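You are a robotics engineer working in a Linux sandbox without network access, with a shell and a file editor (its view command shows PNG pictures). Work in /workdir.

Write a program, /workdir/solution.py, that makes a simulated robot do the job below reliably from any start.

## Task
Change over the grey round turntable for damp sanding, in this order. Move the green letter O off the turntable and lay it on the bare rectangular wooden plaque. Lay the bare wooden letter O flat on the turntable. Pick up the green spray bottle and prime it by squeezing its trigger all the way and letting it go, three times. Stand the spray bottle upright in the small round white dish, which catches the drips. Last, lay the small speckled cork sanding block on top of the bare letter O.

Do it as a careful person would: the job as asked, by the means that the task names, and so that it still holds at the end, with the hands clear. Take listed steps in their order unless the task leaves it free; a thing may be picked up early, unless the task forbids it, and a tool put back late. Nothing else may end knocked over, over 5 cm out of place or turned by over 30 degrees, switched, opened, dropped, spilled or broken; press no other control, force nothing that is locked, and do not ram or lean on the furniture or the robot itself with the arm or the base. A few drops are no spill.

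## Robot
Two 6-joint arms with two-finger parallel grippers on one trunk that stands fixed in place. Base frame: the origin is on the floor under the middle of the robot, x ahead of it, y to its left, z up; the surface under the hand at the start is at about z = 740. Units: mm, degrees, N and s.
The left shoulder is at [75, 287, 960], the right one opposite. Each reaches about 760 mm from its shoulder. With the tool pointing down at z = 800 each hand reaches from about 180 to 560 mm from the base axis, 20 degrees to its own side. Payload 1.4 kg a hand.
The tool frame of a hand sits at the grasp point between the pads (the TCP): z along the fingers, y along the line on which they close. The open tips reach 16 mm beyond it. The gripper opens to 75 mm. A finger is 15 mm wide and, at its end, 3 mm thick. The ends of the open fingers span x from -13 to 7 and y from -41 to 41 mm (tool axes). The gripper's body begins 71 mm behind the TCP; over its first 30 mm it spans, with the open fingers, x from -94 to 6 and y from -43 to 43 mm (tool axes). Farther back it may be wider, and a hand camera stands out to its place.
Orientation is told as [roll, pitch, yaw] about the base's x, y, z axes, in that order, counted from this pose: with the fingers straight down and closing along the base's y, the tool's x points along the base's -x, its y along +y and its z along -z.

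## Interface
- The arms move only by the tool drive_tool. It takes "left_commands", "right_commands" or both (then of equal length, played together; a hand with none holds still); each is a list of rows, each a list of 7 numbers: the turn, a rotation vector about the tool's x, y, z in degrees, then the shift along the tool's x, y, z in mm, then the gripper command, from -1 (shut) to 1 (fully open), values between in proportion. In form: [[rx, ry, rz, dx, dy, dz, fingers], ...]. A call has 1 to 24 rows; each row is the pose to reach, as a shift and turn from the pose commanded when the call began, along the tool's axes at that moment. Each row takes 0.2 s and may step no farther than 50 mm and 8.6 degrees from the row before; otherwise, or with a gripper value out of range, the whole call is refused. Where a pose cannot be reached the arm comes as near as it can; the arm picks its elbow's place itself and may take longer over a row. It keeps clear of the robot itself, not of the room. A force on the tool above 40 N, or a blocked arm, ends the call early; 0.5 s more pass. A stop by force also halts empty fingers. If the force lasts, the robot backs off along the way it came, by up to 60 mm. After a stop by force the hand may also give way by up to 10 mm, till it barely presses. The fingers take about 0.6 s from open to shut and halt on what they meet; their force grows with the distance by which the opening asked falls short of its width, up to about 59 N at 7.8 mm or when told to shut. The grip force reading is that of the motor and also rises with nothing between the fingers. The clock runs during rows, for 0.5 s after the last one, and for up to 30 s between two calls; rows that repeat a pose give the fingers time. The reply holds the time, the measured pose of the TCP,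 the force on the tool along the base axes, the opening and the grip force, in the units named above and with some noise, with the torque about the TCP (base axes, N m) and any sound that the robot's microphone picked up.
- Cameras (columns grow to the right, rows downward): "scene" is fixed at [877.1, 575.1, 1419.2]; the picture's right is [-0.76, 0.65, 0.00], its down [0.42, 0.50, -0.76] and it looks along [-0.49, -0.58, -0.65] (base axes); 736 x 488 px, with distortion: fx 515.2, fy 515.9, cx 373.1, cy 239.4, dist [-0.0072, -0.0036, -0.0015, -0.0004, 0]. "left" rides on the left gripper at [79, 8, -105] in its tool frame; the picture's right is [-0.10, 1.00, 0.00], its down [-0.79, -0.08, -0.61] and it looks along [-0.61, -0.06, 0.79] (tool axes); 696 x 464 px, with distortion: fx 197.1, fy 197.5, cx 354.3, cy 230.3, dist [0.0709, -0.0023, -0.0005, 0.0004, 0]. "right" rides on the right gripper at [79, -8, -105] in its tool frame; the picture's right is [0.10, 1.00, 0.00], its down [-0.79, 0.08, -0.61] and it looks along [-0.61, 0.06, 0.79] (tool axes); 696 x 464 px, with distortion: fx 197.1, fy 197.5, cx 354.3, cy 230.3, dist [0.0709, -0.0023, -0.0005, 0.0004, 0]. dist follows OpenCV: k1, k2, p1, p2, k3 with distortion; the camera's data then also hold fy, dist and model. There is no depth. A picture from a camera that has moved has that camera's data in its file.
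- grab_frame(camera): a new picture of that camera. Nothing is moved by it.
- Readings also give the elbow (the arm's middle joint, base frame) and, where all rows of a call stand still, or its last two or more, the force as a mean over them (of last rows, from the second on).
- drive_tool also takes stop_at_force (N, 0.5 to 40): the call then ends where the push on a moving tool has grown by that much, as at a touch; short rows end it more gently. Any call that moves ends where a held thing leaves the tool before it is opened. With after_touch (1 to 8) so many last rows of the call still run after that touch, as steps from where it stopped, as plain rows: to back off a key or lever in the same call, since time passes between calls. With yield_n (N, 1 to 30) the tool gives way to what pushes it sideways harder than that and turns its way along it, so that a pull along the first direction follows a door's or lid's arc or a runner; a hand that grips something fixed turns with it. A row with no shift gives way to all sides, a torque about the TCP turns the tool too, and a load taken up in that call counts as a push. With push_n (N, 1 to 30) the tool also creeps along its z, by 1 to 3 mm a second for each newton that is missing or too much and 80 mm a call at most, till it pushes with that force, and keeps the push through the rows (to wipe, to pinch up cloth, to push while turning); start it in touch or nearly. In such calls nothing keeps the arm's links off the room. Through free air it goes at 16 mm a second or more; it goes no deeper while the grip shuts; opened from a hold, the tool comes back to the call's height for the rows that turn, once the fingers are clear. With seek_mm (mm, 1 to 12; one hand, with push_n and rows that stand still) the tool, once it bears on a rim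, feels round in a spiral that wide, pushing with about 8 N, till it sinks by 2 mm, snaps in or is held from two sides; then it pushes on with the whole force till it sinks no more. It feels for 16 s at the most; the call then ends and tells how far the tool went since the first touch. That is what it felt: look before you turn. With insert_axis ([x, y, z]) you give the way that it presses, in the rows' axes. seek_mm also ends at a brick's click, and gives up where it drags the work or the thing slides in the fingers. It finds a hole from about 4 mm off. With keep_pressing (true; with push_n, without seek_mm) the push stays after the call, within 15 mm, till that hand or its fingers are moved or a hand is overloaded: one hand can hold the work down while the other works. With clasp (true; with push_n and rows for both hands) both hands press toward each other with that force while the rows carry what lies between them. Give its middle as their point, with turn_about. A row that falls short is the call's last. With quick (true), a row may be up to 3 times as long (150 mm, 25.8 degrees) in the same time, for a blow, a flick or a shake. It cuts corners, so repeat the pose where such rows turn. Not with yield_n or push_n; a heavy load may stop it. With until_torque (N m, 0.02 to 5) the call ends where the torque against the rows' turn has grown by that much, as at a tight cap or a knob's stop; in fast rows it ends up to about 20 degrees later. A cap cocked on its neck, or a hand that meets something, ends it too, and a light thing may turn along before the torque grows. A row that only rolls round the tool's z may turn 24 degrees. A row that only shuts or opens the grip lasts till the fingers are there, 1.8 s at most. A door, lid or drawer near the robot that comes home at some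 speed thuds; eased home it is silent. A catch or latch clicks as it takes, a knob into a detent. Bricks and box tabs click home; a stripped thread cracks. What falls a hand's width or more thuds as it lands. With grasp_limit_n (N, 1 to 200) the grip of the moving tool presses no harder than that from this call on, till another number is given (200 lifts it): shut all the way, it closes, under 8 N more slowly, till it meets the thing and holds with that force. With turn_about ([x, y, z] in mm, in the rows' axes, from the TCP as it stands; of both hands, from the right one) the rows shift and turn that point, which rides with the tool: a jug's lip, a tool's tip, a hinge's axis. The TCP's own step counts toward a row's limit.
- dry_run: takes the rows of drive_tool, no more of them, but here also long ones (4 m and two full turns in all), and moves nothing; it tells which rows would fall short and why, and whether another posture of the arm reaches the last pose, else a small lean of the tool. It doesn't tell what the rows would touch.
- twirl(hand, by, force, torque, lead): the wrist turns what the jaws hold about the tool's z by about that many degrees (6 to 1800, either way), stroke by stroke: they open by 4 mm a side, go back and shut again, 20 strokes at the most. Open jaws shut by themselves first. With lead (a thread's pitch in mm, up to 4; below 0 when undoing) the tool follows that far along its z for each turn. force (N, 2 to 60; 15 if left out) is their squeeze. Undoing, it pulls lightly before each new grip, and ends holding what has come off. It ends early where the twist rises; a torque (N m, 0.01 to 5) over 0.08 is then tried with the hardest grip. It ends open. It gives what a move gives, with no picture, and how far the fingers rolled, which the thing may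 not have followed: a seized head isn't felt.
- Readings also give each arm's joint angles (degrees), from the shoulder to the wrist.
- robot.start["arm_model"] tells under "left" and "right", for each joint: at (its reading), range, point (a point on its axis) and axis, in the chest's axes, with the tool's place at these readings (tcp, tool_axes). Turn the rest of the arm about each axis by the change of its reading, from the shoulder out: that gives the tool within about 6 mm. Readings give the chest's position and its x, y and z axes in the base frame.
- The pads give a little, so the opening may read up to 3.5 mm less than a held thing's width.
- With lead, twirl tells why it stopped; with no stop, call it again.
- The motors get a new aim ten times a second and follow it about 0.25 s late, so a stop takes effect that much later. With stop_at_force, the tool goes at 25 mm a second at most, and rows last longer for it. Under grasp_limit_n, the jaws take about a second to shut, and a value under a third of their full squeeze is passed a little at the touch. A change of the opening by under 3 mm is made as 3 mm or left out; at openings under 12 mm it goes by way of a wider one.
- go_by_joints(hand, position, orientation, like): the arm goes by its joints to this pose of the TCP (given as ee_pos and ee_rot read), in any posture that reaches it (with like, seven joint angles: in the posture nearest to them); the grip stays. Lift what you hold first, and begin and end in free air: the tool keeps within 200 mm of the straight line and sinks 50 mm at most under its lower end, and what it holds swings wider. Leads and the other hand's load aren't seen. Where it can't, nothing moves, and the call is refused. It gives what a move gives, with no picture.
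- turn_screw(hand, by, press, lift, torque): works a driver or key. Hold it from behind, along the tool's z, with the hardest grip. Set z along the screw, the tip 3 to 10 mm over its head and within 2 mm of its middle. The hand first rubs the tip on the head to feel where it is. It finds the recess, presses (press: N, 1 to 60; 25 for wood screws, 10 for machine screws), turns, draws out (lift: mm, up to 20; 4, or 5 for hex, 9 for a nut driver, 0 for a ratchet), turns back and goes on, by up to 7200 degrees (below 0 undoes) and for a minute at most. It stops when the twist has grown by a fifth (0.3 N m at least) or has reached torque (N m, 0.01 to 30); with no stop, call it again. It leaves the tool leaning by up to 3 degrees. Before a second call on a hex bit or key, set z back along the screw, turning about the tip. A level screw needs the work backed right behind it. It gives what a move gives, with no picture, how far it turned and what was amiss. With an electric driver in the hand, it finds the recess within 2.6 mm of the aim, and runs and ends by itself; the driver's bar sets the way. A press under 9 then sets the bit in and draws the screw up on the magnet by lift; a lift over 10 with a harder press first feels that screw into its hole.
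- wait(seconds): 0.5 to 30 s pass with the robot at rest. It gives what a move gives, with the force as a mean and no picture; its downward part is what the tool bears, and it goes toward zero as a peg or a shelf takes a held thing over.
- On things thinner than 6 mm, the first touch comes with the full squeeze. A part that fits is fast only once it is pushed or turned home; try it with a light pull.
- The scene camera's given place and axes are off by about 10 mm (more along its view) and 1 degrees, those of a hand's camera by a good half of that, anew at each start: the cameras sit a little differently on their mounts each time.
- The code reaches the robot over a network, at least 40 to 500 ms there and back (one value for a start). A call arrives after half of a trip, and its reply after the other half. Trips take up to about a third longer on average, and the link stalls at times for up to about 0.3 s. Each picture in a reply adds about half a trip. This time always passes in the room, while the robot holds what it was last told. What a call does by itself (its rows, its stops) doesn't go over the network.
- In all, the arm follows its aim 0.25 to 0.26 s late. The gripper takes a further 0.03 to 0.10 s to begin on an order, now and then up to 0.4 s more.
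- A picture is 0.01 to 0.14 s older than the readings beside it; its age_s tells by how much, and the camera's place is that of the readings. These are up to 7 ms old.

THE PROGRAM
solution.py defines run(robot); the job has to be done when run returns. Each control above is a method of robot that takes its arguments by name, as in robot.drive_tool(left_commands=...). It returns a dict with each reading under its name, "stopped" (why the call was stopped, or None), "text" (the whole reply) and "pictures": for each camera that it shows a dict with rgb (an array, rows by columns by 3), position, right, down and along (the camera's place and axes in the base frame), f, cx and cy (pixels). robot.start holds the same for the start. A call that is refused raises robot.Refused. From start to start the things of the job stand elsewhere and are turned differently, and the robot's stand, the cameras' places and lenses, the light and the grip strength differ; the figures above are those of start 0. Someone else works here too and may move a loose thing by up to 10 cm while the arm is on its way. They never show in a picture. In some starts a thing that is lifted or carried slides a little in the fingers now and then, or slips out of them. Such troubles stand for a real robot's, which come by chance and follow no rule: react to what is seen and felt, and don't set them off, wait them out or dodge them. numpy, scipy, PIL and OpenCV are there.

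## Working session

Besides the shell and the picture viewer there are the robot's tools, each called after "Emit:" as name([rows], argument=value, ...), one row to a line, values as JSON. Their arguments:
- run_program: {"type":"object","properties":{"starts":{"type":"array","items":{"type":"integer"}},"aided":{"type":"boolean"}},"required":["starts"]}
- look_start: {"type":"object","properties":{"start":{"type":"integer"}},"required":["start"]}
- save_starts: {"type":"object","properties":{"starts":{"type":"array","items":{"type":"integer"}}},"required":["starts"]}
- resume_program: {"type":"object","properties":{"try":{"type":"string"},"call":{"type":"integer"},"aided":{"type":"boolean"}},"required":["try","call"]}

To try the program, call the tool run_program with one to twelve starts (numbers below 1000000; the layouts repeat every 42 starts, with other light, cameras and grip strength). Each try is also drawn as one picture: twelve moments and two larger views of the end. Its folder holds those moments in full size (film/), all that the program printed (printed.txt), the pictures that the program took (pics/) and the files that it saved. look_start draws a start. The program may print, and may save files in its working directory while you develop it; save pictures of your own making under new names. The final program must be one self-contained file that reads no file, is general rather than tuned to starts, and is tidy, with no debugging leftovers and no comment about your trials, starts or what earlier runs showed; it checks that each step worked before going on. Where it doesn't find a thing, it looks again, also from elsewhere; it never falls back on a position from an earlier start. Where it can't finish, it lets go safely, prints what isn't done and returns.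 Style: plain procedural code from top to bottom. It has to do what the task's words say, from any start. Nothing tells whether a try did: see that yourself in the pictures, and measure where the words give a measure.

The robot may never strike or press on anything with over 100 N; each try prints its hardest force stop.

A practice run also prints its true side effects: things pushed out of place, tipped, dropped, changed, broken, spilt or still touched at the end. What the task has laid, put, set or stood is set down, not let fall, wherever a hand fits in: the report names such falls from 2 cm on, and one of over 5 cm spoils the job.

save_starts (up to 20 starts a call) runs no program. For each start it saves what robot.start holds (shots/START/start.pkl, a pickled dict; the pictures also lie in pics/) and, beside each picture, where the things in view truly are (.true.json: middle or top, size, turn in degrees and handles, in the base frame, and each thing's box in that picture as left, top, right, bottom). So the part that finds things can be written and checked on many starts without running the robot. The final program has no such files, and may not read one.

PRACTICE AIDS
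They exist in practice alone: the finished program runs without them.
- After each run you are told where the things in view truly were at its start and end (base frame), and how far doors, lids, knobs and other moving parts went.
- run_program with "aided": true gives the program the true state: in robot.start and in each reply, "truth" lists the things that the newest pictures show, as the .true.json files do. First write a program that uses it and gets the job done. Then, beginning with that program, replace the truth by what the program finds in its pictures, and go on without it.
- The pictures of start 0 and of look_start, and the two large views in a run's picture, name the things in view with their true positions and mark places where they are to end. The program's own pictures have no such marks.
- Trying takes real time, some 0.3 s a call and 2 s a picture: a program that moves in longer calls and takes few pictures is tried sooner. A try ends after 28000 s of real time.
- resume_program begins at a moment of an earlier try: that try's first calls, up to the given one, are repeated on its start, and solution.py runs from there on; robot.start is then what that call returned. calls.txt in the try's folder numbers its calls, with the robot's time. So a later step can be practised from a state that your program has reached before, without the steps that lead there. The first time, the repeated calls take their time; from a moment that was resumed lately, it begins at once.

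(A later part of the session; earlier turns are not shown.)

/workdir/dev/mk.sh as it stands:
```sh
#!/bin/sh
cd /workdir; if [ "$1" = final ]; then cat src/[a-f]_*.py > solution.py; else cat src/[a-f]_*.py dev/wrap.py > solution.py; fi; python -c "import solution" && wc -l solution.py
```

Emit:
run_program(starts=[4032,4033,4034,4035,4036,4037,4038,4039,4040,4041,4042,4043])

```text
start 4032: the program ran to its end; ended at 498 s after 261 calls; force stops 0; side effects: none; picture: runs/059_start4032/film.png
truly, at the start (base frame, mm): ring letter middle [608.0, -172.0, 813.0], turned 1.0 degrees; bare plaque middle [688.0, -22.0, 749.0], turned -38.0 degrees; bare oh letter middle [337.0, -218.0, 755.0], turned 6.0 degrees; banding wheel top top [601.0, -163.0, 798.0], turned -135.0 degrees; water mister middle [524.0, 80.0, 852.0], turned 149.0 degrees; small spray bottle trigger middle [550.0, 64.0, 920.0], turned to -0.0 degrees (shut 0.0, open 20.0); mixing dish middle [591.0, 282.0, 754.0], turned -137.0 degrees; sanding block middle [311.0, -3.0, 755.0], turned 140.0 degrees; stencilled tee letter middle [222.0, -365.0, 755.0], turned -135.0 degrees; banding wheel head middle [601.0, -163.0, 792.0], turned to 0.0 degrees (shut 0.0, open 360.0); banding wheel middle [601.0, -163.0, 762.0], turned -135.0 degrees; mosaic letter middle [135.0, -457.0, 755.0], turned -135.0 degrees
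truly, at the end (base frame, mm): ring letter middle [701.0, 4.0, 773.0], turned -62.0 degrees; bare plaque middle [689.0, -21.0, 749.0], turned -38.0 degrees; bare oh letter middle [603.0, -164.0, 813.0], turned -59.0 degrees; water mister middle [593.0, 281.0, 862.0], turned 176.0 degrees; small spray bottle trigger middle [619.0, 279.0, 931.0], turned to -0.0 degrees (shut 0.0, open 20.0); mixing dish middle [589.0, 281.0, 754.0], turned -138.0 degrees; sanding block middle [607.0, -164.0, 844.0], turned 27.0 degrees; jar lid middle [319.0, -624.0, 819.0], turned 160.0 degrees; sage paint jar middle [319.0, -624.0, 782.0], turned 160.0 degrees; mosaic letter middle [135.0, -457.0, 755.0], turned -135.0 degrees; stencilled tee letter middle [222.0, -365.0, 755.0], turned -135.0 degrees; tub lid middle [81.0, -632.0, 789.0], turned 171.0 degrees; filler tub middle [81.0, -632.0, 765.0], turned 171.0 degrees; black paintbrush middle [263.0, -789.0, 829.0], turned -174.0 degrees; grey paintbrush middle [457.0, -532.0, 746.0], turned -57.0 degrees; jar lid middle [114.0, -775.0, 805.0], turned -142.0 degrees
truly, parts that move: small spray bottle trigger turns from 0 (shut) to 20 (open) degrees: -0 at the start, -0 to 20 on the way, -0 at the end; banding wheel head turns from 0 (shut) to 360 (open) degrees: 0 at the start, -1.9 to 0 on the way, -1.7 at the end
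The turntable is changed over.

start 4033: the program ran to its end; ended at 684 s after 336 calls; force stops 0; side effects: none; picture: runs/059_start4033/film.png
truly, at the start (base frame, mm): ring letter middle [626.0, 18.0, 813.0], turned -170.0 degrees; bare plaque middle [670.0, 169.0, 749.0], turned 9.0 degrees; bare oh letter middle [507.0, -190.0, 755.0], turned -83.0 degrees; water mister middle [445.0, 97.0, 852.0], turned 96.0 degrees; small spray bottle trigger middle [448.0, 67.0, 920.0], turned to -0.0 degrees (shut 0.0, open 20.0); mixing dish middle [419.0, 363.0, 754.0], turned 143.0 degrees; sanding block middle [293.0, -114.0, 755.0], turned 82.0 degrees; banding wheel head middle [640.0, 10.0, 792.0], turned to -0.0 degrees (shut 0.0, open 360.0); banding wheel middle [640.0, 10.0, 762.0], turned -90.0 degrees; stencilled tee letter middle [515.0, -401.0, 755.0], turned -90.0 degrees; bare aitch letter middle [590.0, 335.0, 755.0], turned -93.0 degrees
truly, at the end (base frame, mm): ring letter middle [670.0, 186.0, 773.0], turned -81.0 degrees; bare plaque middle [671.0, 169.0, 749.0], turned 9.0 degrees; bare oh letter middle [633.0, 11.0, 813.0], turned -77.0 degrees; water mister middle [428.0, 360.0, 861.0], turned 179.0 degrees; small spray bottle trigger middle [459.0, 356.0, 929.0], turned to -0.0 degrees (shut 0.0, open 20.0); mixing dish middle [420.0, 363.0, 754.0], turned 143.0 degrees; sanding block middle [638.0, 14.0, 844.0], turned 18.0 degrees; stencilled serif letter middle [413.0, -693.0, 755.0], turned -90.0 degrees; mosaic letter middle [518.0, -527.0, 755.0], turned -90.0 degrees; stencilled tee letter middle [515.0, -401.0, 755.0], turned -90.0 degrees; bare ell letter middle [590.0, 478.0, 755.0], turned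 -90.0 degrees
truly, parts that move: small spray bottle trigger turns from 0 (shut) to 20 (open) degrees: -0 at the start, -0 to 20 on the way, -0 at the end; banding wheel head turns from 0 (shut) to 360 (open) degrees: -0 at the start, -0 to 8.6 on the way, 8.6 at the end; glue gun trigger turns from 0 (shut) to 22 (open) degrees: -0 at the start, -0 to -0 on the way, -0 at the end
Trouble: the green O slipped out of the left hand
Trouble: the block slipped out of the left hand
The turntable is changed over.

start 4034: the program ran to its end; ended at 570 s after 342 calls; force stops 0; side effects: none; picture: runs/059_start4034/film.png
truly, at the start (base frame, mm): ring letter middle [584.0, -195.0, 813.0], turned 47.0 degrees; bare plaque middle [657.0, 8.0, 749.0], turned -46.0 degrees; bare oh letter middle [386.0, -273.0, 755.0], turned 77.0 degrees; banding wheel top top [601.0, -163.0, 798.0], turned -135.0 degrees; water mister middle [560.0, 185.0, 852.0], turned -135.0 degrees; small spray bottle trigger middle [581.0, 207.0, 920.0], turned to -0.0 degrees (shut 0.0, open 20.0); mixing dish middle [748.0, 258.0, 754.0], turned -132.0 degrees; sanding block middle [299.0, 29.0, 755.0], turned 20.0 degrees; jar lid middle [319.0, -624.0, 819.0], turned 160.0 degrees; stencilled tee letter middle [222.0, -365.0, 755.0], turned -135.0 degrees; mosaic letter middle [135.0, -457.0, 755.0], turned -135.0 degrees; sage paint jar middle [319.0, -624.0, 782.0], turned 160.0 degrees; tub lid middle [81.0, -632.0, 789.0], turned 171.0 degrees; grey paintbrush middle [457.0, -532.0, 746.0], turned -57.0 degrees; filler tub middle [81.0, -632.0, 765.0], turned 171.0 degrees; crumpled glove middle [423.0, -648.0, 746.0]
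truly, at the end (base frame, mm): ring letter middle [669.0, 3.0, 773.0], turned 51.0 degrees; bare plaque middle [660.0, 6.0, 749.0], turned -45.0 degrees; bare oh letter middle [605.0, -163.0, 813.0], turned 89.0 degrees; water mister middle [758.0, 257.0, 862.0], turned 178.0 degrees; small spray bottle trigger middle [788.0, 256.0, 930.0], turned to -0.0 degrees (shut 0.0, open 20.0); mixing dish middle [750.0, 258.0, 754.0], turned -133.0 degrees; sanding block middle [611.0, -163.0, 844.0], turned -3.0 degrees; jar lid middle [319.0, -624.0, 819.0], turned 160.0 degrees; sage paint jar middle [319.0, -624.0, 782.0], turned 160.0 degrees; mosaic letter middle [135.0, -457.0, 755.0], turned -135.0 degrees; stencilled tee letter middle [222.0, -365.0, 755.0], turned -135.0 degrees; tub lid middle [81.0, -632.0, 789.0], turned 171.0 degrees; filler tub middle [81.0, -632.0, 765.0], turned 171.0 degrees; black paintbrush middle [263.0, -789.0, 829.0], turned -174.0 degrees; grey paintbrush middle [457.0, -532.0, 746.0], turned -57.0 degrees; jar lid middle [114.0, -775.0, 805.0], turned -142.0 degrees
truly, parts that move: small spray bottle trigger turns from 0 (shut) to 20 (open) degrees: -0 at the start, -0 to 20 on the way, -0 at the end; banding wheel head turns from 0 (shut) to 360 (open) degrees: 0 at the start, -0.4 to 7.8 on the way, 7.8 at the end; glue gun trigger turns from 0 (shut) to 22 (open) degrees: -0 at the start, -0 to -0 on the way, -0 at the end
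Trouble: the right hand did not come in line with the green O
The turntable is changed over.

start 4035: the program ran to its end; ended at 730 s after 379 calls; force stops 0; side effects: none; picture: runs/059_start4035/film.png
truly, at the start (base frame, mm): ring letter middle [582.0, -170.0, 813.0], turned 100.0 degrees; bare plaque middle [698.0, 8.0, 749.0], turned 134.0 degrees; bare oh letter middle [284.0, -106.0, 755.0], turned -150.0 degrees; banding wheel top top [601.0, -163.0, 798.0], turned -135.0 degrees; water mister middle [487.0, 198.0, 852.0], turned -139.0 degrees; small spray bottle trigger middle [510.0, 218.0, 920.0], turned to -0.0 degrees (shut 0.0, open 20.0); mixing dish middle [691.0, 291.0, 754.0], turned -17.0 degrees; sanding block middle [517.0, 14.0, 755.0], turned 109.0 degrees; jar lid middle [319.0, -624.0, 819.0], turned 160.0 degrees; stencilled tee letter middle [222.0, -365.0, 755.0], turned -135.0 degrees; mosaic letter middle [135.0, -457.0, 755.0], turned -135.0 degrees; sage paint jar middle [319.0, -624.0, 782.0], turned 160.0 degrees; grey paintbrush middle [457.0, -532.0, 746.0], turned -57.0 degrees; tub lid middle [81.0, -632.0, 789.0], turned 171.0 degrees; crumpled glove middle [423.0, -648.0, 746.0]; filler tub middle [81.0, -632.0, 765.0], turned 171.0 degrees
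truly, at the end (base frame, mm): ring letter middle [699.0, 4.0, 773.0], turned 69.0 degrees; bare plaque middle [699.0, 8.0, 749.0], turned 134.0 degrees; bare oh letter middle [601.0, -164.0, 813.0], turned 110.0 degrees; banding wheel top top [601.0, -163.0, 798.0], turned -128.0 degrees; water mister middle [700.0, 284.0, 862.0], turned 174.0 degrees; small spray bottle trigger middle [729.0, 278.0, 929.0], turned to -0.0 degrees (shut 0.0, open 20.0); mixing dish middle [692.0, 290.0, 754.0], turned -17.0 degrees; sanding block middle [606.0, -167.0, 844.0], turned 16.0 degrees; jar lid middle [319.0, -624.0, 819.0], turned 160.0 degrees; sage paint jar middle [319.0, -624.0, 782.0], turned 160.0 degrees; mosaic letter middle [135.0, -457.0, 755.0], turned -135.0 degrees; stencilled tee letter middle [222.0, -365.0, 755.0], turned -135.0 degrees; tub lid middle [81.0, -632.0, 789.0], turned 171.0 degrees; filler tub middle [81.0, -632.0, 765.0], turned 171.0 degrees; black paintbrush middle [263.0, -789.0, 829.0], turned -174.0 degrees; jar lid middle [114.0, -775.0, 805.0], turned -142.0 degrees
truly, parts that move: small spray bottle trigger turns from 0 (shut) to 20 (open) degrees: -0 at the start, -0 to 20 on the way, -0 at the end; banding wheel head turns from 0 (shut) to 360 (open) degrees: -0 at the start, -0.2 to 7.3 on the way, 7.3 at the end; glue gun trigger turns from 0 (shut) to 22 (open) degrees: -0 at the start, -0 to -0 on the way, -0 at the end
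Trouble: the green O slipped out of the right hand
Trouble: the green O slipped out of the right hand
Trouble: the fingers did not get down round the green O
Trouble: the bare O is not where it was
The turntable is changed over.

start 4036: the program ran to its end; ended at 812 s after 422 calls; force stops 0; side effects: none; picture: runs/059_start4036/film.png
truly, at the start (base frame, mm): ring letter middle [661.0, -146.0, 813.0], turned -32.0 degrees; bare plaque middle [718.0, 20.0, 749.0], turned -49.0 degrees; bare oh letter middle [416.0, -215.0, 755.0], turned -104.0 degrees; banding wheel top top [636.0, -127.0, 798.0], turned -135.0 degrees; water mister middle [492.0, 164.0, 852.0], turned 146.0 degrees; small spray bottle trigger middle [517.0, 146.0, 920.0], turned to -0.0 degrees (shut 0.0, open 20.0); mixing dish middle [748.0, 313.0, 754.0], turned 11.0 degrees; sanding block middle [395.0, 43.0, 755.0], turned -142.0 degrees; stencilled tee letter middle [257.0, -330.0, 755.0], turned -135.0 degrees; banding wheel head middle [636.0, -127.0, 792.0], turned to 0.0 degrees (shut 0.0, open 360.0); mosaic letter middle [170.0, -421.0, 755.0], turned -135.0 degrees; banding wheel middle [636.0, -127.0, 762.0], turned -135.0 degrees
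truly, at the end (base frame, mm): ring letter middle [714.0, 38.0, 773.0], turned -134.0 degrees; bare plaque middle [719.0, 20.0, 749.0], turned -49.0 degrees; bare oh letter middle [633.0, -127.0, 813.0], turned -80.0 degrees; water mister middle [758.0, 317.0, 862.0], turned 180.0 degrees; small spray bottle trigger middle [788.0, 321.0, 930.0], turned to -0.0 degrees (shut 0.0, open 20.0); mixing dish middle [751.0, 313.0, 754.0], turned 10.0 degrees; sanding block middle [637.0, -128.0, 844.0], turned -172.0 degrees; jar lid middle [355.0, -589.0, 819.0], turned 160.0 degrees; tub lid middle [117.0, -596.0, 789.0], turned 171.0 degrees; sage paint jar middle [355.0, -589.0, 782.0], turned 160.0 degrees; mosaic letter middle [170.0, -421.0, 755.0], turned -135.0 degrees; filler tub middle [117.0, -596.0, 765.0], turned 171.0 degrees; black paintbrush middle [298.0, -753.0, 829.0], turned -174.0 degrees; stencilled tee letter middle [257.0, -330.0, 755.0], turned -135.0 degrees; jar lid middle [149.0, -739.0, 805.0], turned -142.0 degrees; bottle cap middle [207.0, -846.0, 934.0], turned -164.0 degrees
truly, parts that move: small spray bottle trigger turns from 0 (shut) to 20 (open) degrees: -0 at the start, -0 to 20 on the way, -0 at the end; banding wheel head turns from 0 (shut) to 360 (open) degrees: 0 at the start, -0.4 to 1.3 on the way, 1.3 at the end; glue gun trigger turns from 0 (shut) to 22 (open) degrees: -0 at the start, -0 to -0 on the way, -0 at the end
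Going on from the last command: it found no way there; nothing moved
The turntable is changed over.

start 4037: the program ran to its end; ended at 689 s after 315 calls; force stops 0; side effects: none; picture: runs/059_start4037/film.png
truly, at the start (base frame, mm): ring letter middle [622.0, -162.0, 813.0], turned 68.0 degrees; bare plaque middle [687.0, -4.0, 749.0], turned 135.0 degrees; bare oh letter middle [346.0, -259.0, 755.0], turned -128.0 degrees; banding wheel top top [601.0, -163.0, 798.0], turned -135.0 degrees; water mister middle [541.0, 209.0, 852.0], turned -122.0 degrees; small spray bottle trigger middle [557.0, 235.0, 920.0], turned to -0.0 degrees (shut 0.0, open 20.0); mixing dish middle [702.0, 243.0, 754.0], turned -41.0 degrees; sanding block middle [346.0, -54.0, 755.0], turned 144.0 degrees; stencilled tee letter middle [222.0, -365.0, 755.0], turned -135.0 degrees; banding wheel head middle [601.0, -163.0, 792.0], turned to 0.0 degrees (shut 0.0, open 360.0); mosaic letter middle [135.0, -457.0, 755.0], turned -135.0 degrees; banding wheel middle [601.0, -163.0, 762.0], turned -135.0 degrees
truly, at the end (base frame, mm): ring letter middle [686.0, -1.0, 773.0], turned 46.0 degrees; bare plaque middle [687.0, -4.0, 749.0], turned 135.0 degrees; bare oh letter middle [603.0, -163.0, 813.0], turned -63.0 degrees; water mister middle [713.0, 240.0, 861.0], turned 173.0 degrees; small spray bottle trigger middle [743.0, 236.0, 929.0], turned to -0.0 degrees (shut 0.0, open 20.0); mixing dish middle [704.0, 242.0, 754.0], turned -40.0 degrees; sanding block middle [607.0, -163.0, 844.0], turned -153.0 degrees; jar lid middle [319.0, -624.0, 819.0], turned 160.0 degrees; sage paint jar middle [319.0, -624.0, 782.0], turned 160.0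 degrees; mosaic letter middle [135.0, -457.0, 755.0], turned -135.0 degrees; stencilled tee letter middle [222.0, -365.0, 755.0], turned -135.0 degrees; tub lid middle [81.0, -632.0, 789.0], turned 171.0 degrees; filler tub middle [81.0, -632.0, 765.0], turned 171.0 degrees; black paintbrush middle [263.0, -789.0, 829.0], turned -174.0 degrees; grey paintbrush middle [457.0, -532.0, 746.0], turned -57.0 degrees; jar lid middle [114.0, -775.0, 805.0], turned -142.0 degrees
truly, parts that move: small spray bottle trigger turns from 0 (shut) to 20 (open) degrees: -0 at the start, -0 to 20 on the way, -0 at the end; banding wheel head turns from 0 (shut) to 360 (open) degrees: 0 at the start, -0.3 to 0.5 on the way, -0.2 at the end; glue gun trigger turns from 0 (shut) to 22 (open) degrees: -0 at the start, -0 to -0 on the way, -0 at the end; glue gun switch slides from 0 (shut) to 16 (open) mm: 0 at the start, 0 to 0 on the way, 0 at the end
The turntable is changed over.

start 4038: the program ran to its end; ended at 416 s after 249 calls; force stops 0; side effects: none; picture: runs/059_start4038/film.png
truly, at the start (base frame, mm): ring letter middle [678.0, -59.0, 813.0], turned -116.0 degrees; bare plaque middle [627.0, 120.0, 749.0], turned 6.0 degrees; bare oh letter middle [491.0, -260.0, 755.0], turned -157.0 degrees; banding wheel top top [690.0, -40.0, 798.0], turned -90.0 degrees; water mister middle [335.0, 61.0, 852.0], turned 87.0 degrees; small spray bottle trigger middle [333.0, 31.0, 920.0], turned to -0.0 degrees (shut 0.0, open 20.0); mixing dish middle [346.0, 192.0, 754.0], turned -104.0 degrees; sanding block middle [482.0, -34.0, 755.0], turned -154.0 degrees
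truly, at the end (base frame, mm): ring letter middle [622.0, 120.0, 773.0], turned -84.0 degrees; bare plaque middle [630.0, 119.0, 749.0], turned 6.0 degrees; bare oh letter middle [664.0, -63.0, 813.0], turned -82.0 degrees; banding wheel top top [690.0, -40.0, 798.0], turned -88.0 degrees; water mister middle [358.0, 194.0, 861.0], turned 163.0 degrees; small spray bottle trigger middle [390.0, 188.0, 928.0], turned to -0.0 degrees (shut 0.0, open 20.0); mixing dish middle [346.0, 192.0, 754.0], turned -104.0 degrees; sanding block middle [673.0, -63.0, 844.0], turned -167.0 degrees; stencilled serif letter middle [463.0, -743.0, 755.0], turned -90.0 degrees; mosaic letter middle [568.0, -577.0, 755.0], turned -90.0 degrees; stencilled tee letter middle [565.0, -451.0, 755.0], turned -90.0 degrees
truly, parts that move: small spray bottle trigger turns from 0 (shut) to 20 (open) degrees: -0 at the start, -0 to 20 on the way, -0 at the end; banding wheel head turns from 0 (shut) to 360 (open) degrees: -0 at the start, -2.7 to 2.2 on the way, 2.2 at the end; glue gun trigger turns from 0 (shut) to 22 (open) degrees: -0 at the start, -0 to -0 on the way, -0 at the end
Trouble: the bare O slipped out of the right hand
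Trouble: the bottle does not rest well on the dish
The turntable is changed over.

start 4039: the program ran to its end; ended at 461 s after 307 calls; force stops 0; side effects: none; picture: runs/059_start4039/film.png
truly, at the start (base frame, mm): ring letter middle [575.0, -247.0, 813.0], turned 127.0 degrees; bare plaque middle [665.0, -76.0, 749.0], turned 141.0 degrees; bare oh letter middle [389.0, -372.0, 755.0], turned -51.0 degrees; banding wheel top top [601.0, -233.0, 798.0], turned -135.0 degrees; water mister middle [389.0, 81.0, 852.0], turned -132.0 degrees; small spray bottle trigger middle [409.0, 104.0, 920.0], turned to -0.0 degrees (shut 0.0, open 20.0); mixing dish middle [563.0, 130.0, 754.0], turned 158.0 degrees; sanding block middle [446.0, -114.0, 755.0], turned -124.0 degrees; stencilled tee letter middle [222.0, -436.0, 755.0], turned -135.0 degrees; mosaic letter middle [135.0, -527.0, 755.0], turned -135.0 degrees; jar lid middle [319.0, -695.0, 819.0], turned 160.0 degrees; sage paint jar middle [319.0, -695.0, 782.0], turned 160.0 degrees; tub lid middle [81.0, -703.0, 789.0], turned 171.0 degrees; filler tub middle [81.0, -703.0, 765.0], turned 171.0 degrees; grey paintbrush middle [457.0, -603.0, 746.0], turned -57.0 degrees; stencilled serif letter middle [-57.0, -570.0, 755.0], turned -135.0 degrees
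truly, at the end (base frame, mm): ring letter middle [669.0, -65.0, 773.0], turned 86.0 degrees; bare plaque middle [666.0, -76.0, 749.0], turned 141.0 degrees; bare oh letter middle [600.0, -233.0, 813.0], turned -50.0 degrees; banding wheel top top [601.0, -233.0, 798.0], turned -140.0 degrees; water mister middle [569.0, 137.0, 862.0], turned -141.0 degrees; small spray bottle trigger middle [592.0, 157.0, 930.0], turned to -0.0 degrees (shut 0.0, open 20.0); mixing dish middle [564.0, 131.0, 754.0], turned 158.0 degrees; sanding block middle [602.0, -234.0, 844.0], turned -139.0 degrees; stencilled tee letter middle [222.0, -436.0, 755.0], turned -135.0 degrees; jar lid middle [319.0, -695.0, 819.0], turned 160.0 degrees; mosaic letter middle [135.0, -527.0, 755.0], turned -135.0 degrees; sage paint jar middle [319.0, -695.0, 782.0], turned 160.0 degrees; tub lid middle [81.0, -703.0, 789.0], turned 171.0 degrees; filler tub middle [81.0, -703.0, 765.0], turned 171.0 degrees; grey paintbrush middle [457.0, -603.0, 746.0], turned -57.0 degrees; crumpled glove middle [423.0, -719.0, 746.0]
truly, parts that move: small spray bottle trigger turns from 0 (shut) to 20 (open) degrees: -0 at the start, -0 to 20 on the way, -0 at the end; banding wheel head turns from 0 (shut) to 360 (open) degrees: -0 at the start, -4.5 to -0 on the way, -4.5 at the end
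Trouble: the bare O is not where it was
The turntable is changed over.

start 4040: the program ran to its end; ended at 420 s after 236 calls; force stops 1, the hardest at 40 N; side effects: none; picture: runs/059_start4040/film.png
truly, at the start (base frame, mm): ring letter middle [666.0, -17.0, 813.0], turned 93.0 degrees; bare plaque middle [627.0, 164.0, 749.0], turned 172.0 degrees; bare oh letter middle [422.0, -186.0, 755.0], turned -10.0 degrees; banding wheel top top [640.0, 10.0, 798.0], turned -90.0 degrees; water mister middle [277.0, 10.0, 852.0], turned 52.0 degrees; small spray bottle trigger middle [258.0, -14.0, 920.0], turned to -0.0 degrees (shut 0.0, open 20.0); mixing dish middle [411.0, 385.0, 754.0], turned -104.0 degrees; sanding block middle [412.0, 95.0, 755.0], turned 21.0 degrees; mosaic letter middle [518.0, -527.0, 755.0], turned -90.0 degrees; stencilled tee letter middle [515.0, -401.0, 755.0], turned -90.0 degrees; stencilled serif letter middle [413.0, -693.0, 755.0], turned -90.0 degrees; bare aitch letter middle [590.0, 335.0, 755.0], turned -93.0 degrees; banding wheel head middle [640.0, 10.0, 792.0], turned to 0.0 degrees (shut 0.0, open 360.0); banding wheel middle [640.0, 10.0, 762.0], turned -90.0 degrees
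truly, at the end (base frame, mm): ring letter middle [636.0, 185.0, 773.0], turned 86.0 degrees; bare plaque middle [628.0, 164.0, 749.0], turned 172.0 degrees; bare oh letter middle [643.0, 8.0, 813.0], turned -40.0 degrees; banding wheel top top [640.0, 10.0, 798.0], turned -83.0 degrees; water mister middle [419.0, 391.0, 861.0], turned -165.0 degrees; small spray bottle trigger middle [449.0, 402.0, 929.0], turned to -0.0 degrees (shut 0.0, open 20.0); mixing dish middle [412.0, 385.0, 754.0], turned -105.0 degrees; sanding block middle [649.0, 10.0, 844.0], turned 41.0 degrees; stencilled serif letter middle [413.0, -693.0, 755.0], turned -90.0 degrees; mosaic letter middle [518.0, -527.0, 755.0], turned -90.0 degrees; stencilled tee letter middle [515.0, -401.0, 755.0], turned -90.0 degrees; bare ell letter middle [590.0, 479.0, 755.0], turned -90.0 degrees
truly, parts that move: small spray bottle trigger turns from 0 (shut) to 20 (open) degrees: -0 at the start, -0 to 20 on the way, -0 at the end; banding wheel head turns from 0 (shut) to 360 (open) degrees: 0 at the start, 0 to 8.4 on the way, 7.3 at the end; glue gun trigger turns from 0 (shut) to 22 (open) degrees: -0 at the start, -0 to -0 on the way, -0 at the end; glue gun switch slides from 0 (shut) to 16 (open) mm: 0 at the start, 0 to 0 on the way, 0 at the end
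Trouble: the bare O is not where it was
The turntable is changed over.

start 4041: the program ran to its end; ended at 501 s after 285 calls; force stops 0; side effects: none; picture: runs/059_start4041/film.png
truly, at the start (base frame, mm): ring letter middle [606.0, -144.0, 813.0], turned 112.0 degrees; bare plaque middle [664.0, -18.0, 749.0], turned -48.0 degrees; bare oh letter middle [429.0, -227.0, 755.0], turned -45.0 degrees; banding wheel top top [601.0, -163.0, 798.0], turned -135.0 degrees; water mister middle [559.0, 150.0, 852.0], turned 121.0 degrees; small spray bottle trigger middle [574.0, 123.0, 920.0], turned to -0.0 degrees (shut 0.0, open 20.0); mixing dish middle [649.0, 318.0, 754.0], turned -9.0 degrees; sanding block middle [331.0, -124.0, 755.0], turned -145.0 degrees; jar lid middle [319.0, -624.0, 819.0], turned 160.0 degrees; stencilled tee letter middle [222.0, -365.0, 755.0], turned -135.0 degrees; mosaic letter middle [135.0, -457.0, 755.0], turned -135.0 degrees; sage paint jar middle [319.0, -624.0, 782.0], turned 160.0 degrees; tub lid middle [81.0, -632.0, 789.0], turned 171.0 degrees; grey paintbrush middle [457.0, -532.0, 746.0], turned -57.0 degrees; filler tub middle [81.0, -632.0, 765.0], turned 171.0 degrees; crumpled glove middle [423.0, -648.0, 746.0]
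truly, at the end (base frame, mm): ring letter middle [673.0, 2.0, 773.0], turned 52.0 degrees; bare plaque middle [664.0, -18.0, 749.0], turned -48.0 degrees; bare oh letter middle [601.0, -164.0, 813.0], turned -45.0 degrees; water mister middle [660.0, 319.0, 861.0], turned 175.0 degrees; small spray bottle trigger middle [692.0, 317.0, 929.0], turned to -0.0 degrees (shut 0.0, open 20.0); mixing dish middle [650.0, 318.0, 754.0], turned -9.0 degrees; sanding block middle [604.0, -164.0, 844.0], turned -135.0 degrees; jar lid middle [319.0, -624.0, 819.0], turned 160.0 degrees; sage paint jar middle [319.0, -624.0, 782.0], turned 160.0 degrees; mosaic letter middle [135.0, -457.0, 755.0], turned -135.0 degrees; stencilled tee letter middle [222.0, -365.0, 755.0], turned -135.0 degrees; tub lid middle [81.0, -632.0, 789.0], turned 171.0 degrees; filler tub middle [81.0, -632.0, 765.0], turned 171.0 degrees; black paintbrush middle [262.0, -789.0, 829.0], turned -174.0 degrees; grey paintbrush middle [457.0, -532.0, 746.0], turned -57.0 degrees; jar lid middle [113.0, -775.0, 805.0], turned -142.0 degrees
truly, parts that move: small spray bottle trigger turns from 0 (shut) to 20 (open) degrees: -0 at the start, -0 to 20 on the way, -0 at the end; banding wheel head turns from 0 (shut) to 360 (open) degrees: -0 at the start, -0.1 to 0.2 on the way, -0.1 at the end
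The turntable is changed over.

start 4042: the program ran to its end; ended at 782 s after 400 calls; force stops 0; side effects: none; picture: runs/059_start4042/film.png
truly, at the start (base frame, mm): ring letter middle [609.0, -135.0, 813.0], turned 57.0 degrees; bare plaque middle [716.0, -32.0, 749.0], turned 149.0 degrees; bare oh letter middle [284.0, -158.0, 755.0], turned 62.0 degrees; banding wheel top top [601.0, -163.0, 798.0], turned -135.0 degrees; water mister middle [474.0, 176.0, 852.0], turned 2.0 degrees; small spray bottle trigger middle [444.0, 175.0, 920.0], turned to -0.0 degrees (shut 0.0, open 20.0); mixing dish middle [631.0, 231.0, 754.0], turned -79.0 degrees; sanding block middle [445.0, 0.0, 755.0], turned 149.0 degrees; stencilled tee letter middle [222.0, -365.0, 755.0], turned -135.0 degrees; banding wheel head middle [601.0, -163.0, 792.0], turned to -0.0 degrees (shut 0.0, open 360.0); banding wheel middle [601.0, -163.0, 762.0], turned -135.0 degrees; mosaic letter middle [135.0, -457.0, 755.0], turned -135.0 degrees
truly, at the end (base frame, mm): ring letter middle [709.0, -16.0, 773.0], turned 45.0 degrees; bare plaque middle [716.0, -33.0, 749.0], turned 149.0 degrees; bare oh letter middle [602.0, -165.0, 813.0], turned -143.0 degrees; banding wheel top top [601.0, -163.0, 798.0], turned -131.0 degrees; water mister middle [625.0, 238.0, 861.0], turned -61.0 degrees; small spray bottle trigger middle [609.0, 264.0, 929.0], turned to -0.0 degrees (shut 0.0, open 20.0); mixing dish middle [632.0, 231.0, 754.0], turned -79.0 degrees; sanding block middle [605.0, -168.0, 844.0], turned 146.0 degrees; jar lid middle [319.0, -624.0, 819.0], turned 160.0 degrees; sage paint jar middle [319.0, -624.0, 782.0], turned 160.0 degrees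; mosaic letter middle [135.0, -457.0, 755.0], turned -135.0 degrees; stencilled tee letter middle [222.0, -365.0, 755.0], turned -135.0 degrees; tub lid middle [81.0, -632.0, 789.0], turned 171.0 degrees; filler tub middle [81.0, -632.0, 765.0], turned 171.0 degrees; black paintbrush middle [263.0, -789.0, 829.0], turned -174.0 degrees; grey paintbrush middle [457.0, -532.0, 746.0], turned -57.0 degrees
truly, parts that move: small spray bottle trigger turns from 0 (shut) to 20 (open) degrees: -0 at the start, -0 to 20 on the way, -0 at the end; banding wheel head turns from 0 (shut) to 360 (open) degrees: -0 at the start, -0.9 to 3.5 on the way, 3.5 at the end; glue gun trigger turns from 0 (shut) to 22 (open) degrees: -0 at the start, -0 to -0 on the way, -0 at the end
Trouble: the green O slipped out of the left hand
Trouble: the block is not where it was
The turntable is changed over.

start 4043: the program ran to its end; ended at 482 s after 267 calls; force stops 0; side effects: none; picture: runs/059_start4043/film.png
truly, at the start (base frame, mm): ring letter middle [574.0, -153.0, 813.0], turned 46.0 degrees; bare plaque middle [673.0, 10.0, 749.0], turned 115.0 degrees; bare oh letter middle [383.0, -136.0, 755.0], turned -147.0 degrees; banding wheel top top [601.0, -163.0, 798.0], turned -135.0 degrees; water mister middle [429.0, 80.0, 852.0], turned 77.0 degrees; small spray bottle trigger middle [422.0, 50.0, 920.0], turned to -0.0 degrees (shut 0.0, open 20.0); mixing dish middle [721.0, 262.0, 754.0], turned 127.0 degrees; sanding block middle [304.0, 13.0, 755.0], turned -91.0 degrees; jar lid middle [319.0, -624.0, 819.0], turned 160.0 degrees; stencilled tee letter middle [222.0, -365.0, 755.0], turned -135.0 degrees; mosaic letter middle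 [135.0, -457.0, 755.0], turned -135.0 degrees; sage paint jar middle [319.0, -624.0, 782.0], turned 160.0 degrees; grey paintbrush middle [457.0, -532.0, 746.0], turned -57.0 degrees; crumpled glove middle [423.0, -648.0, 746.0]; black paintbrush middle [263.0, -789.0, 829.0], turned -174.0 degrees; rinse tub middle [245.0, -799.0, 804.0], turned -167.0 degrees
truly, at the end (base frame, mm): ring letter middle [673.0, 15.0, 773.0], turned 26.0 degrees; bare plaque middle [674.0, 10.0, 749.0], turned 115.0 degrees; bare oh letter middle [602.0, -165.0, 813.0], turned -68.0 degrees; water mister middle [731.0, 263.0, 861.0], turned 170.0 degrees; small spray bottle trigger middle [761.0, 259.0, 929.0], turned to -0.0 degrees (shut 0.0, open 20.0); mixing dish middle [722.0, 262.0, 754.0], turned 127.0 degrees; sanding block middle [605.0, -166.0, 844.0], turned -157.0 degrees; jar lid middle [319.0, -624.0, 819.0], turned 160.0 degrees; sage paint jar middle [319.0, -624.0, 782.0], turned 160.0 degrees; mosaic letter middle [135.0, -457.0, 755.0], turned -135.0 degrees; stencilled tee letter middle [222.0, -365.0, 755.0], turned -135.0 degrees; tub lid middle [81.0, -632.0, 789.0], turned 171.0 degrees; filler tub middle [81.0, -632.0, 765.0], turned 171.0 degrees; black paintbrush middle [263.0, -789.0, 829.0], turned -174.0 degrees; grey paintbrush middle [457.0, -532.0, 746.0], turned -57.0 degrees; jar lid middle [114.0, -775.0, 805.0], turned -142.0 degrees
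truly, parts that move: small spray bottle trigger turns from 0 (shut) to 20 (open) degrees: -0 at the start, -0 to 20 on the way, -0 at the end; banding wheel head turns from 0 (shut) to 360 (open) degrees: -0 at the start, -0 to 2.6 on the way, 1.7 at the end; glue gun trigger turns from 0 (shut) to 22 (open) degrees: -0 at the start, -0 to -0 on the way, -0 at the end; glue gun switch slides from 0 (shut) to 16 (open) mm: 0 at the start, 0 to 0 on the way, 0 at the end
The turntable is changed over.
```

```bash
cd /workdir; ls runs/059_start4040; grep -n -i "stop\|force" runs/059_start4040/calls.txt | head; awk '{print $1,$2,$4}' runs/059_start4040/calls.txt | awk 'NR>1{d=$2-p; printf "%s:%s(%.1f) ",$1,substr($3,1,2),d} {p=$2}' | fold -w 200; ls runs/059_start4040/pics | head -5
```

```text
calls.txt
film
film.png
pics
printed.txt
solution.py
2:go(0.8) 3:dr(4.4) 4:wa(1.1) 5:gr(0.1) 6:dr(2.5) 7:go(0.8) 8:dr(4.4) 9:wa(1.1) 10:gr(0.1) 11:go(6.5) 12:dr(3.2) 13:wa(1.1) 14:gr(0.1) 15:go(1.3) 16:dr(5.6) 17:wa(1.1) 18:gr(0.1) 19:go(1.4) 20:dr(2.2)
 21:wa(1.1) 22:gr(0.1) 23:go(1.2) 24:dr(4.2) 25:wa(1.1) 26:gr(0.1) 27:wa(4.6) 28:gr(0.3) 29:go(3.0) 30:dr(5.4) 31:dr(1.4) 32:go(0.8) 33:dr(5.4) 34:dr(3.8) 35:dr(1.2) 36:wa(1.0) 37:gr(0.1) 38:dr(1.8) 3
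9:wa(1.0) 40:gr(0.1) 41:dr(2.9) 42:dr(1.2) 43:dr(2.6) 44:wa(1.1) 45:gr(0.1) 46:go(1.8) 47:dr(3.3) 48:wa(1.0) 49:gr(0.1) 50:wa(1.4) 51:gr(0.1) 52:dr(2.8) 53:wa(1.1) 54:gr(0.1) 55:dr(3.3) 56:dr(0.9) 57:
dr(1.7) 58:dr(0.9) 59:dr(1.2) 60:dr(2.2) 61:wa(1.1) 62:gr(0.1) 63:wa(1.3) 64:gr(0.1) 65:wa(1.7) 66:gr(0.1) 67:go(3.2) 68:dr(5.4) 69:dr(2.3) 70:go(0.8) 71:dr(5.4) 72:dr(1.2) 73:dr(1.4) 74:wa(1.1) 75:gr
(0.1) 76:wa(6.8) 77:gr(0.2) 78:go(3.6) 79:dr(2.2) 80:wa(1.1) 81:gr(0.2) 82:dr(6.0) 83:wa(1.1) 84:gr(0.1) 85:dr(7.4) 86:dr(1.2) 87:dr(2.4) 88:wa(1.1) 89:gr(0.1) 90:go(3.9) 91:dr(3.8) 92:wa(1.1) 93:gr(0
.0) 94:wa(1.9) 95:gr(0.1) 96:dr(1.9) 97:wa(1.1) 98:gr(0.1) 99:dr(3.7) 100:dr(2.6) 101:dr(1.1) 102:dr(1.8) 103:dr(1.0) 104:dr(1.1) 105:dr(2.2) 106:wa(1.0) 107:wa(1.1) 108:gr(0.1) 109:wa(3.0) 110:wa(1.1
) 111:gr(0.1) 112:wa(2.5) 113:gr(0.1) 114:go(2.6) 115:dr(5.4) 116:dr(4.2) 117:go(0.8) 118:dr(5.4) 119:dr(4.6) 120:dr(1.0) 121:wa(1.1) 122:gr(0.1) 123:dr(1.8) 124:wa(1.1) 125:gr(0.0) 126:dr(1.1) 127:dr
(2.2) 128:dr(1.5) 129:dr(2.4) 130:wa(1.1) 131:gr(0.1) 132:go(1.6) 133:dr(5.5) 134:dr(1.8) 135:wa(1.0) 136:gr(0.1) 137:dr(1.7) 138:go(0.8) 139:dr(5.5) 140:dr(4.6) 141:wa(1.0) 142:gr(0.1) 143:dr(2.3) 14
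4:wa(1.1) 145:gr(0.1) 146:dr(3.6) 147:dr(1.0) 148:dr(2.0) 149:dr(2.0) 150:dr(0.8) 151:dr(1.9) 152:dr(2.1) 153:dr(0.7) 154:dr(2.0) 155:dr(2.0) 156:dr(2.4) 157:wa(1.1) 158:gr(0.1) 159:go(1.6) 160:dr(5.4
) 161:dr(4.8) 162:go(0.8) 163:dr(2.2) 164:wa(1.0) 165:gr(0.1) 166:wa(1.8) 167:gr(0.1) 168:go(1.7) 169:dr(5.4) 170:dr(3.4) 171:dr(1.4) 172:wa(1.1) 173:gr(0.1) 174:wa(1.8) 175:gr(0.1) 176:dr(1.9) 177:wa
(1.1) 178:gr(0.0) 179:wa(1.9) 180:gr(0.1) 181:dr(1.8) 182:dr(1.6) 183:wa(1.1) 184:gr(0.0) 185:dr(1.6) 186:dr(2.1) 187:dr(2.2) 188:wa(1.1) 189:gr(0.0) 190:wa(1.6) 191:gr(0.1) 192:wa(1.5) 193:gr(0.1) 19
4:go(2.6) 195:dr(3.2) 196:go(1.0) 197:dr(3.6) 198:wa(1.0) 199:gr(0.1) 200:dr(2.7) 201:wa(1.1) 202:gr(0.1) 203:dr(3.7) 204:dr(1.7) 205:dr(2.4) 206:wa(1.1) 207:gr(0.1) 208:go(1.7) 209:dr(3.8) 210:wa(1.0
) 211:gr(0.1) 212:wa(2.5) 213:gr(0.1) 214:dr(2.5) 215:wa(1.0) 216:gr(0.1) 217:dr(3.5) 218:dr(1.8) 219:dr(1.0) 220:dr(1.2) 221:dr(2.2) 222:wa(1.1) 223:gr(0.0) 224:wa(2.2) 225:gr(0.1) 226:go(2.1) 227:dr
(5.5) 228:dr(4.0) 229:wa(1.0) 230:gr(0.1) 231:wa(1.5) 232:gr(0.1) 233:wa(1.4) 234:gr(0.1) 235:wa(1.5) 236:gr(0.1) 000_left.json
000_left.png
000_right.json
000_right.png
000_scene.json
```

View /workdir/runs/059_start4040/film.png

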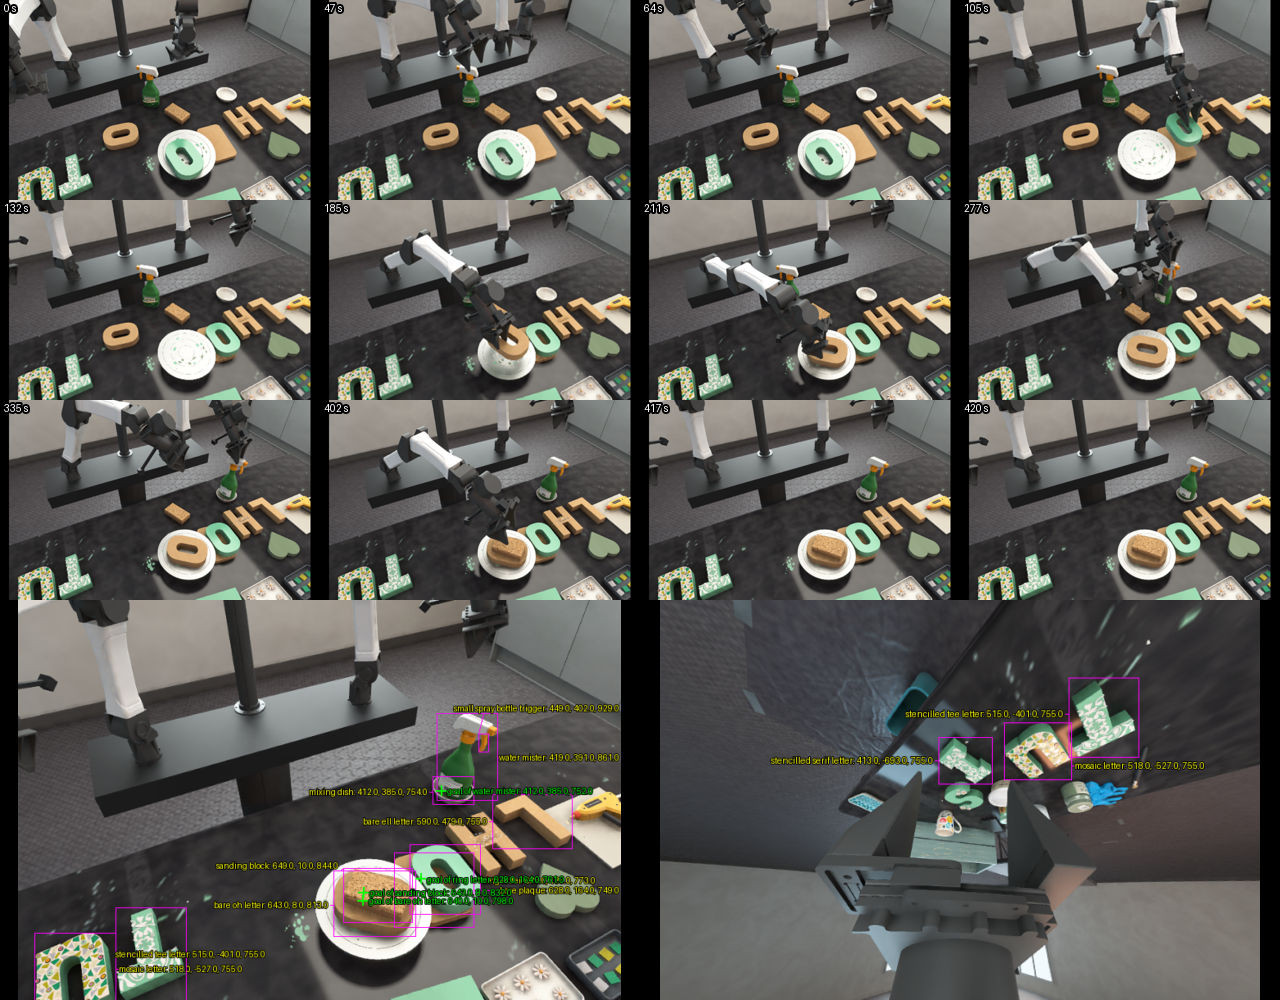

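```bash
cd /workdir; dev/mk.sh
```

```text
2085 solution.py
```

Emit:
run_program(starts=[4040,4036,4035,4038], aided=true)

```text
start 4040: the program ran to its end; ended at 402 s after 236 calls; force stops 0; side effects: none; picture: runs/060_start4040/film.png
truly, at the start (base frame, mm): ring letter middle [666.0, -17.0, 813.0], turned 93.0 degrees; bare plaque middle [627.0, 164.0, 749.0], turned 172.0 degrees; bare oh letter middle [422.0, -186.0, 755.0], turned -10.0 degrees; banding wheel top top [640.0, 10.0, 798.0], turned -90.0 degrees; water mister middle [277.0, 10.0, 852.0], turned 52.0 degrees; small spray bottle trigger middle [258.0, -14.0, 920.0], turned to -0.0 degrees (shut 0.0, open 20.0); mixing dish middle [411.0, 385.0, 754.0], turned -104.0 degrees; sanding block middle [412.0, 95.0, 755.0], turned 21.0 degrees; mosaic letter middle [518.0, -527.0, 755.0], turned -90.0 degrees; stencilled tee letter middle [515.0, -401.0, 755.0], turned -90.0 degrees; stencilled serif letter middle [413.0, -693.0, 755.0], turned -90.0 degrees; bare aitch letter middle [590.0, 335.0, 755.0], turned -93.0 degrees; banding wheel head middle [640.0, 10.0, 792.0], turned to 0.0 degrees (shut 0.0, open 360.0); banding wheel middle [640.0, 10.0, 762.0], turned -90.0 degrees
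truly, at the end (base frame, mm): ring letter middle [636.0, 184.0, 773.0], turned 87.0 degrees; bare plaque middle [629.0, 164.0, 749.0], turned 172.0 degrees; bare oh letter middle [638.0, 12.0, 813.0], turned -73.0 degrees; banding wheel top top [640.0, 10.0, 798.0], turned -88.0 degrees; water mister middle [419.0, 391.0, 861.0], turned -165.0 degrees; small spray bottle trigger middle [448.0, 402.0, 929.0], turned to -0.0 degrees (shut 0.0, open 20.0); mixing dish middle [411.0, 385.0, 754.0], turned -105.0 degrees; sanding block middle [643.0, 14.0, 844.0], turned 21.0 degrees; stencilled serif letter middle [413.0, -693.0, 755.0], turned -90.0 degrees; mosaic letter middle [518.0, -527.0, 755.0], turned -90.0 degrees; stencilled tee letter middle [515.0, -401.0, 755.0], turned -90.0 degrees
truly, parts that move: small spray bottle trigger turns from 0 (shut) to 20 (open) degrees: -0 at the start, -0 to 20 on the way, -0 at the end; banding wheel head turns from 0 (shut) to 360 (open) degrees: 0 at the start, 0 to 1.6 on the way, 1.6 at the end; glue gun trigger turns from 0 (shut) to 22 (open) degrees: -0 at the start, -0 to -0 on the way, -0 at the end; glue gun switch slides from 0 (shut) to 16 (open) mm: 0 at the start, 0 to 0 on the way, 0 at the end
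The turntable is changed over.

start 4036: the program ran to its end; ended at 725 s after 389 calls; force stops 0; side effects: none; picture: runs/060_start4036/film.png
truly, at the start (base frame, mm): ring letter middle [661.0, -146.0, 813.0], turned -32.0 degrees; bare plaque middle [718.0, 20.0, 749.0], turned -49.0 degrees; bare oh letter middle [416.0, -215.0, 755.0], turned -104.0 degrees; banding wheel top top [636.0, -127.0, 798.0], turned -135.0 degrees; water mister middle [492.0, 164.0, 852.0], turned 146.0 degrees; small spray bottle trigger middle [517.0, 146.0, 920.0], turned to -0.0 degrees (shut 0.0, open 20.0); mixing dish middle [748.0, 313.0, 754.0], turned 11.0 degrees; sanding block middle [395.0, 43.0, 755.0], turned -142.0 degrees; stencilled tee letter middle [257.0, -330.0, 755.0], turned -135.0 degrees; banding wheel head middle [636.0, -127.0, 792.0], turned to 0.0 degrees (shut 0.0, open 360.0); mosaic letter middle [170.0, -421.0, 755.0], turned -135.0 degrees; banding wheel middle [636.0, -127.0, 762.0], turned -135.0 degrees
truly, at the end (base frame, mm): ring letter middle [719.0, 33.0, 773.0], turned -128.0 degrees; bare plaque middle [720.0, 19.0, 749.0], turned -49.0 degrees; bare oh letter middle [642.0, -123.0, 813.0], turned -77.0 degrees; water mister middle [758.0, 313.0, 862.0], turned 180.0 degrees; small spray bottle trigger middle [790.0, 313.0, 929.0], turned to -0.0 degrees (shut 0.0, open 20.0); mixing dish middle [749.0, 313.0, 754.0], turned 11.0 degrees; sanding block middle [647.0, -123.0, 844.0], turned -167.0 degrees; jar lid middle [355.0, -589.0, 819.0], turned 160.0 degrees; tub lid middle [117.0, -596.0, 789.0], turned 171.0 degrees; sage paint jar middle [355.0, -589.0, 782.0], turned 160.0 degrees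; mosaic letter middle [170.0, -421.0, 755.0], turned -135.0 degrees; filler tub middle [117.0, -596.0, 765.0], turned 171.0 degrees; black paintbrush middle [298.0, -753.0, 829.0], turned -174.0 degrees; stencilled tee letter middle [257.0, -330.0, 755.0], turned -135.0 degrees; jar lid middle [149.0, -739.0, 805.0], turned -142.0 degrees; bottle cap middle [207.0, -846.0, 934.0], turned -164.0 degrees
truly, parts that move: small spray bottle trigger turns from 0 (shut) to 20 (open) degrees: -0 at the start, -0 to 20 on the way, -0 at the end; banding wheel head turns from 0 (shut) to 360 (open) degrees: 0 at the start, -4.5 to 0.2 on the way, -4.4 at the end; glue gun trigger turns from 0 (shut) to 22 (open) degrees: -0 at the start, -0 to -0 on the way, -0 at the end
Going on from the last command: it found no way there; nothing moved
The turntable is changed over.

start 4035: the program ran to its end; ended at 621 s after 358 calls; force stops 0; side effects: none; picture: runs/060_start4035/film.png
truly, at the start (base frame, mm): ring letter middle [582.0, -170.0, 813.0], turned 100.0 degrees; bare plaque middle [698.0, 8.0, 749.0], turned 134.0 degrees; bare oh letter middle [284.0, -106.0, 755.0], turned -150.0 degrees; banding wheel top top [601.0, -163.0, 798.0], turned -135.0 degrees; water mister middle [487.0, 198.0, 852.0], turned -139.0 degrees; small spray bottle trigger middle [510.0, 218.0, 920.0], turned to -0.0 degrees (shut 0.0, open 20.0); mixing dish middle [691.0, 291.0, 754.0], turned -17.0 degrees; sanding block middle [517.0, 14.0, 755.0], turned 109.0 degrees; jar lid middle [319.0, -624.0, 819.0], turned 160.0 degrees; stencilled tee letter middle [222.0, -365.0, 755.0], turned -135.0 degrees; mosaic letter middle [135.0, -457.0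, 755.0], turned -135.0 degrees; sage paint jar middle [319.0, -624.0, 782.0], turned 160.0 degrees; grey paintbrush middle [457.0, -532.0, 746.0], turned -57.0 degrees; tub lid middle [81.0, -632.0, 789.0], turned 171.0 degrees; crumpled glove middle [423.0, -648.0, 746.0]; filler tub middle [81.0, -632.0, 765.0], turned 171.0 degrees
truly, at the end (base frame, mm): ring letter middle [694.0, 11.0, 773.0], turned 45.0 degrees; bare plaque middle [698.0, 8.0, 749.0], turned 134.0 degrees; bare oh letter middle [602.0, -164.0, 813.0], turned 78.0 degrees; water mister middle [701.0, 291.0, 861.0], turned 171.0 degrees; small spray bottle trigger middle [731.0, 287.0, 929.0], turned to -0.0 degrees (shut 0.0, open 20.0); mixing dish middle [692.0, 291.0, 754.0], turned -17.0 degrees; sanding block middle [604.0, -165.0, 844.0], turned -12.0 degrees; jar lid middle [319.0, -624.0, 819.0], turned 160.0 degrees; sage paint jar middle [319.0, -624.0, 782.0], turned 160.0 degrees; mosaic letter middle [135.0, -457.0, 755.0], turned -135.0 degrees; stencilled tee letter middle [222.0, -365.0, 755.0], turned -135.0 degrees; tub lid middle [81.0, -632.0, 789.0], turned 171.0 degrees; filler tub middle [81.0, -632.0, 765.0], turned 171.0 degrees; black paintbrush middle [263.0, -789.0, 829.0], turned -174.0 degrees; grey paintbrush middle [457.0, -532.0, 746.0], turned -57.0 degrees; jar lid middle [114.0, -775.0, 805.0], turned -142.0 degrees
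truly, parts that move: small spray bottle trigger turns from 0 (shut) to 20 (open) degrees: -0 at the start, -0 to 20 on the way, -0 at the end; banding wheel head turns from 0 (shut) to 360 (open) degrees: -0 at the start, -0.2 to 2.8 on the way, 2.8 at the end; glue gun trigger turns from 0 (shut) to 22 (open) degrees: -0 at the start, -0 to -0 on the way, -0 at the end; glue gun switch slides from 0 (shut) to 16 (open) mm: 0 at the start, 0 to 0 on the way, 0 at the end
The turntable is changed over.

start 4038: the program ran to its end; ended at 395 s after 236 calls; force stops 0; side effects: none; picture: runs/060_start4038/film.png
truly, at the start (base frame, mm): ring letter middle [678.0, -59.0, 813.0], turned -116.0 degrees; bare plaque middle [627.0, 120.0, 749.0], turned 6.0 degrees; bare oh letter middle [491.0, -260.0, 755.0], turned -157.0 degrees; banding wheel top top [690.0, -40.0, 798.0], turned -90.0 degrees; water mister middle [335.0, 61.0, 852.0], turned 87.0 degrees; small spray bottle trigger middle [333.0, 31.0, 920.0], turned to -0.0 degrees (shut 0.0, open 20.0); mixing dish middle [346.0, 192.0, 754.0], turned -104.0 degrees; sanding block middle [482.0, -34.0, 755.0], turned -154.0 degrees
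truly, at the end (base frame, mm): ring letter middle [624.0, 122.0, 773.0], turned -84.0 degrees; bare plaque middle [630.0, 119.0, 749.0], turned 6.0 degrees; bare oh letter middle [679.0, -59.0, 813.0], turned -78.0 degrees; water mister middle [356.0, 190.0, 861.0], turned 162.0 degrees; small spray bottle trigger middle [387.0, 182.0, 929.0], turned to -0.0 degrees (shut 0.0, open 20.0); mixing dish middle [347.0, 192.0, 754.0], turned -104.0 degrees; sanding block middle [686.0, -59.0, 844.0], turned -158.0 degrees; stencilled serif letter middle [463.0, -743.0, 755.0], turned -90.0 degrees; mosaic letter middle [568.0, -577.0, 755.0], turned -90.0 degrees; stencilled tee letter middle [565.0, -451.0, 755.0], turned -90.0 degrees
truly, parts that move: small spray bottle trigger turns from 0 (shut) to 20 (open) degrees: -0 at the start, -0 to 20 on the way, -0 at the end; banding wheel head turns from 0 (shut) to 360 (open) degrees: -0 at the start, -0.9 to 4.1 on the way, 4.1 at the end; glue gun trigger turns from 0 (shut) to 22 (open) degrees: -0 at the start, -0 to -0 on the way, -0 at the end
The turntable is changed over.
```

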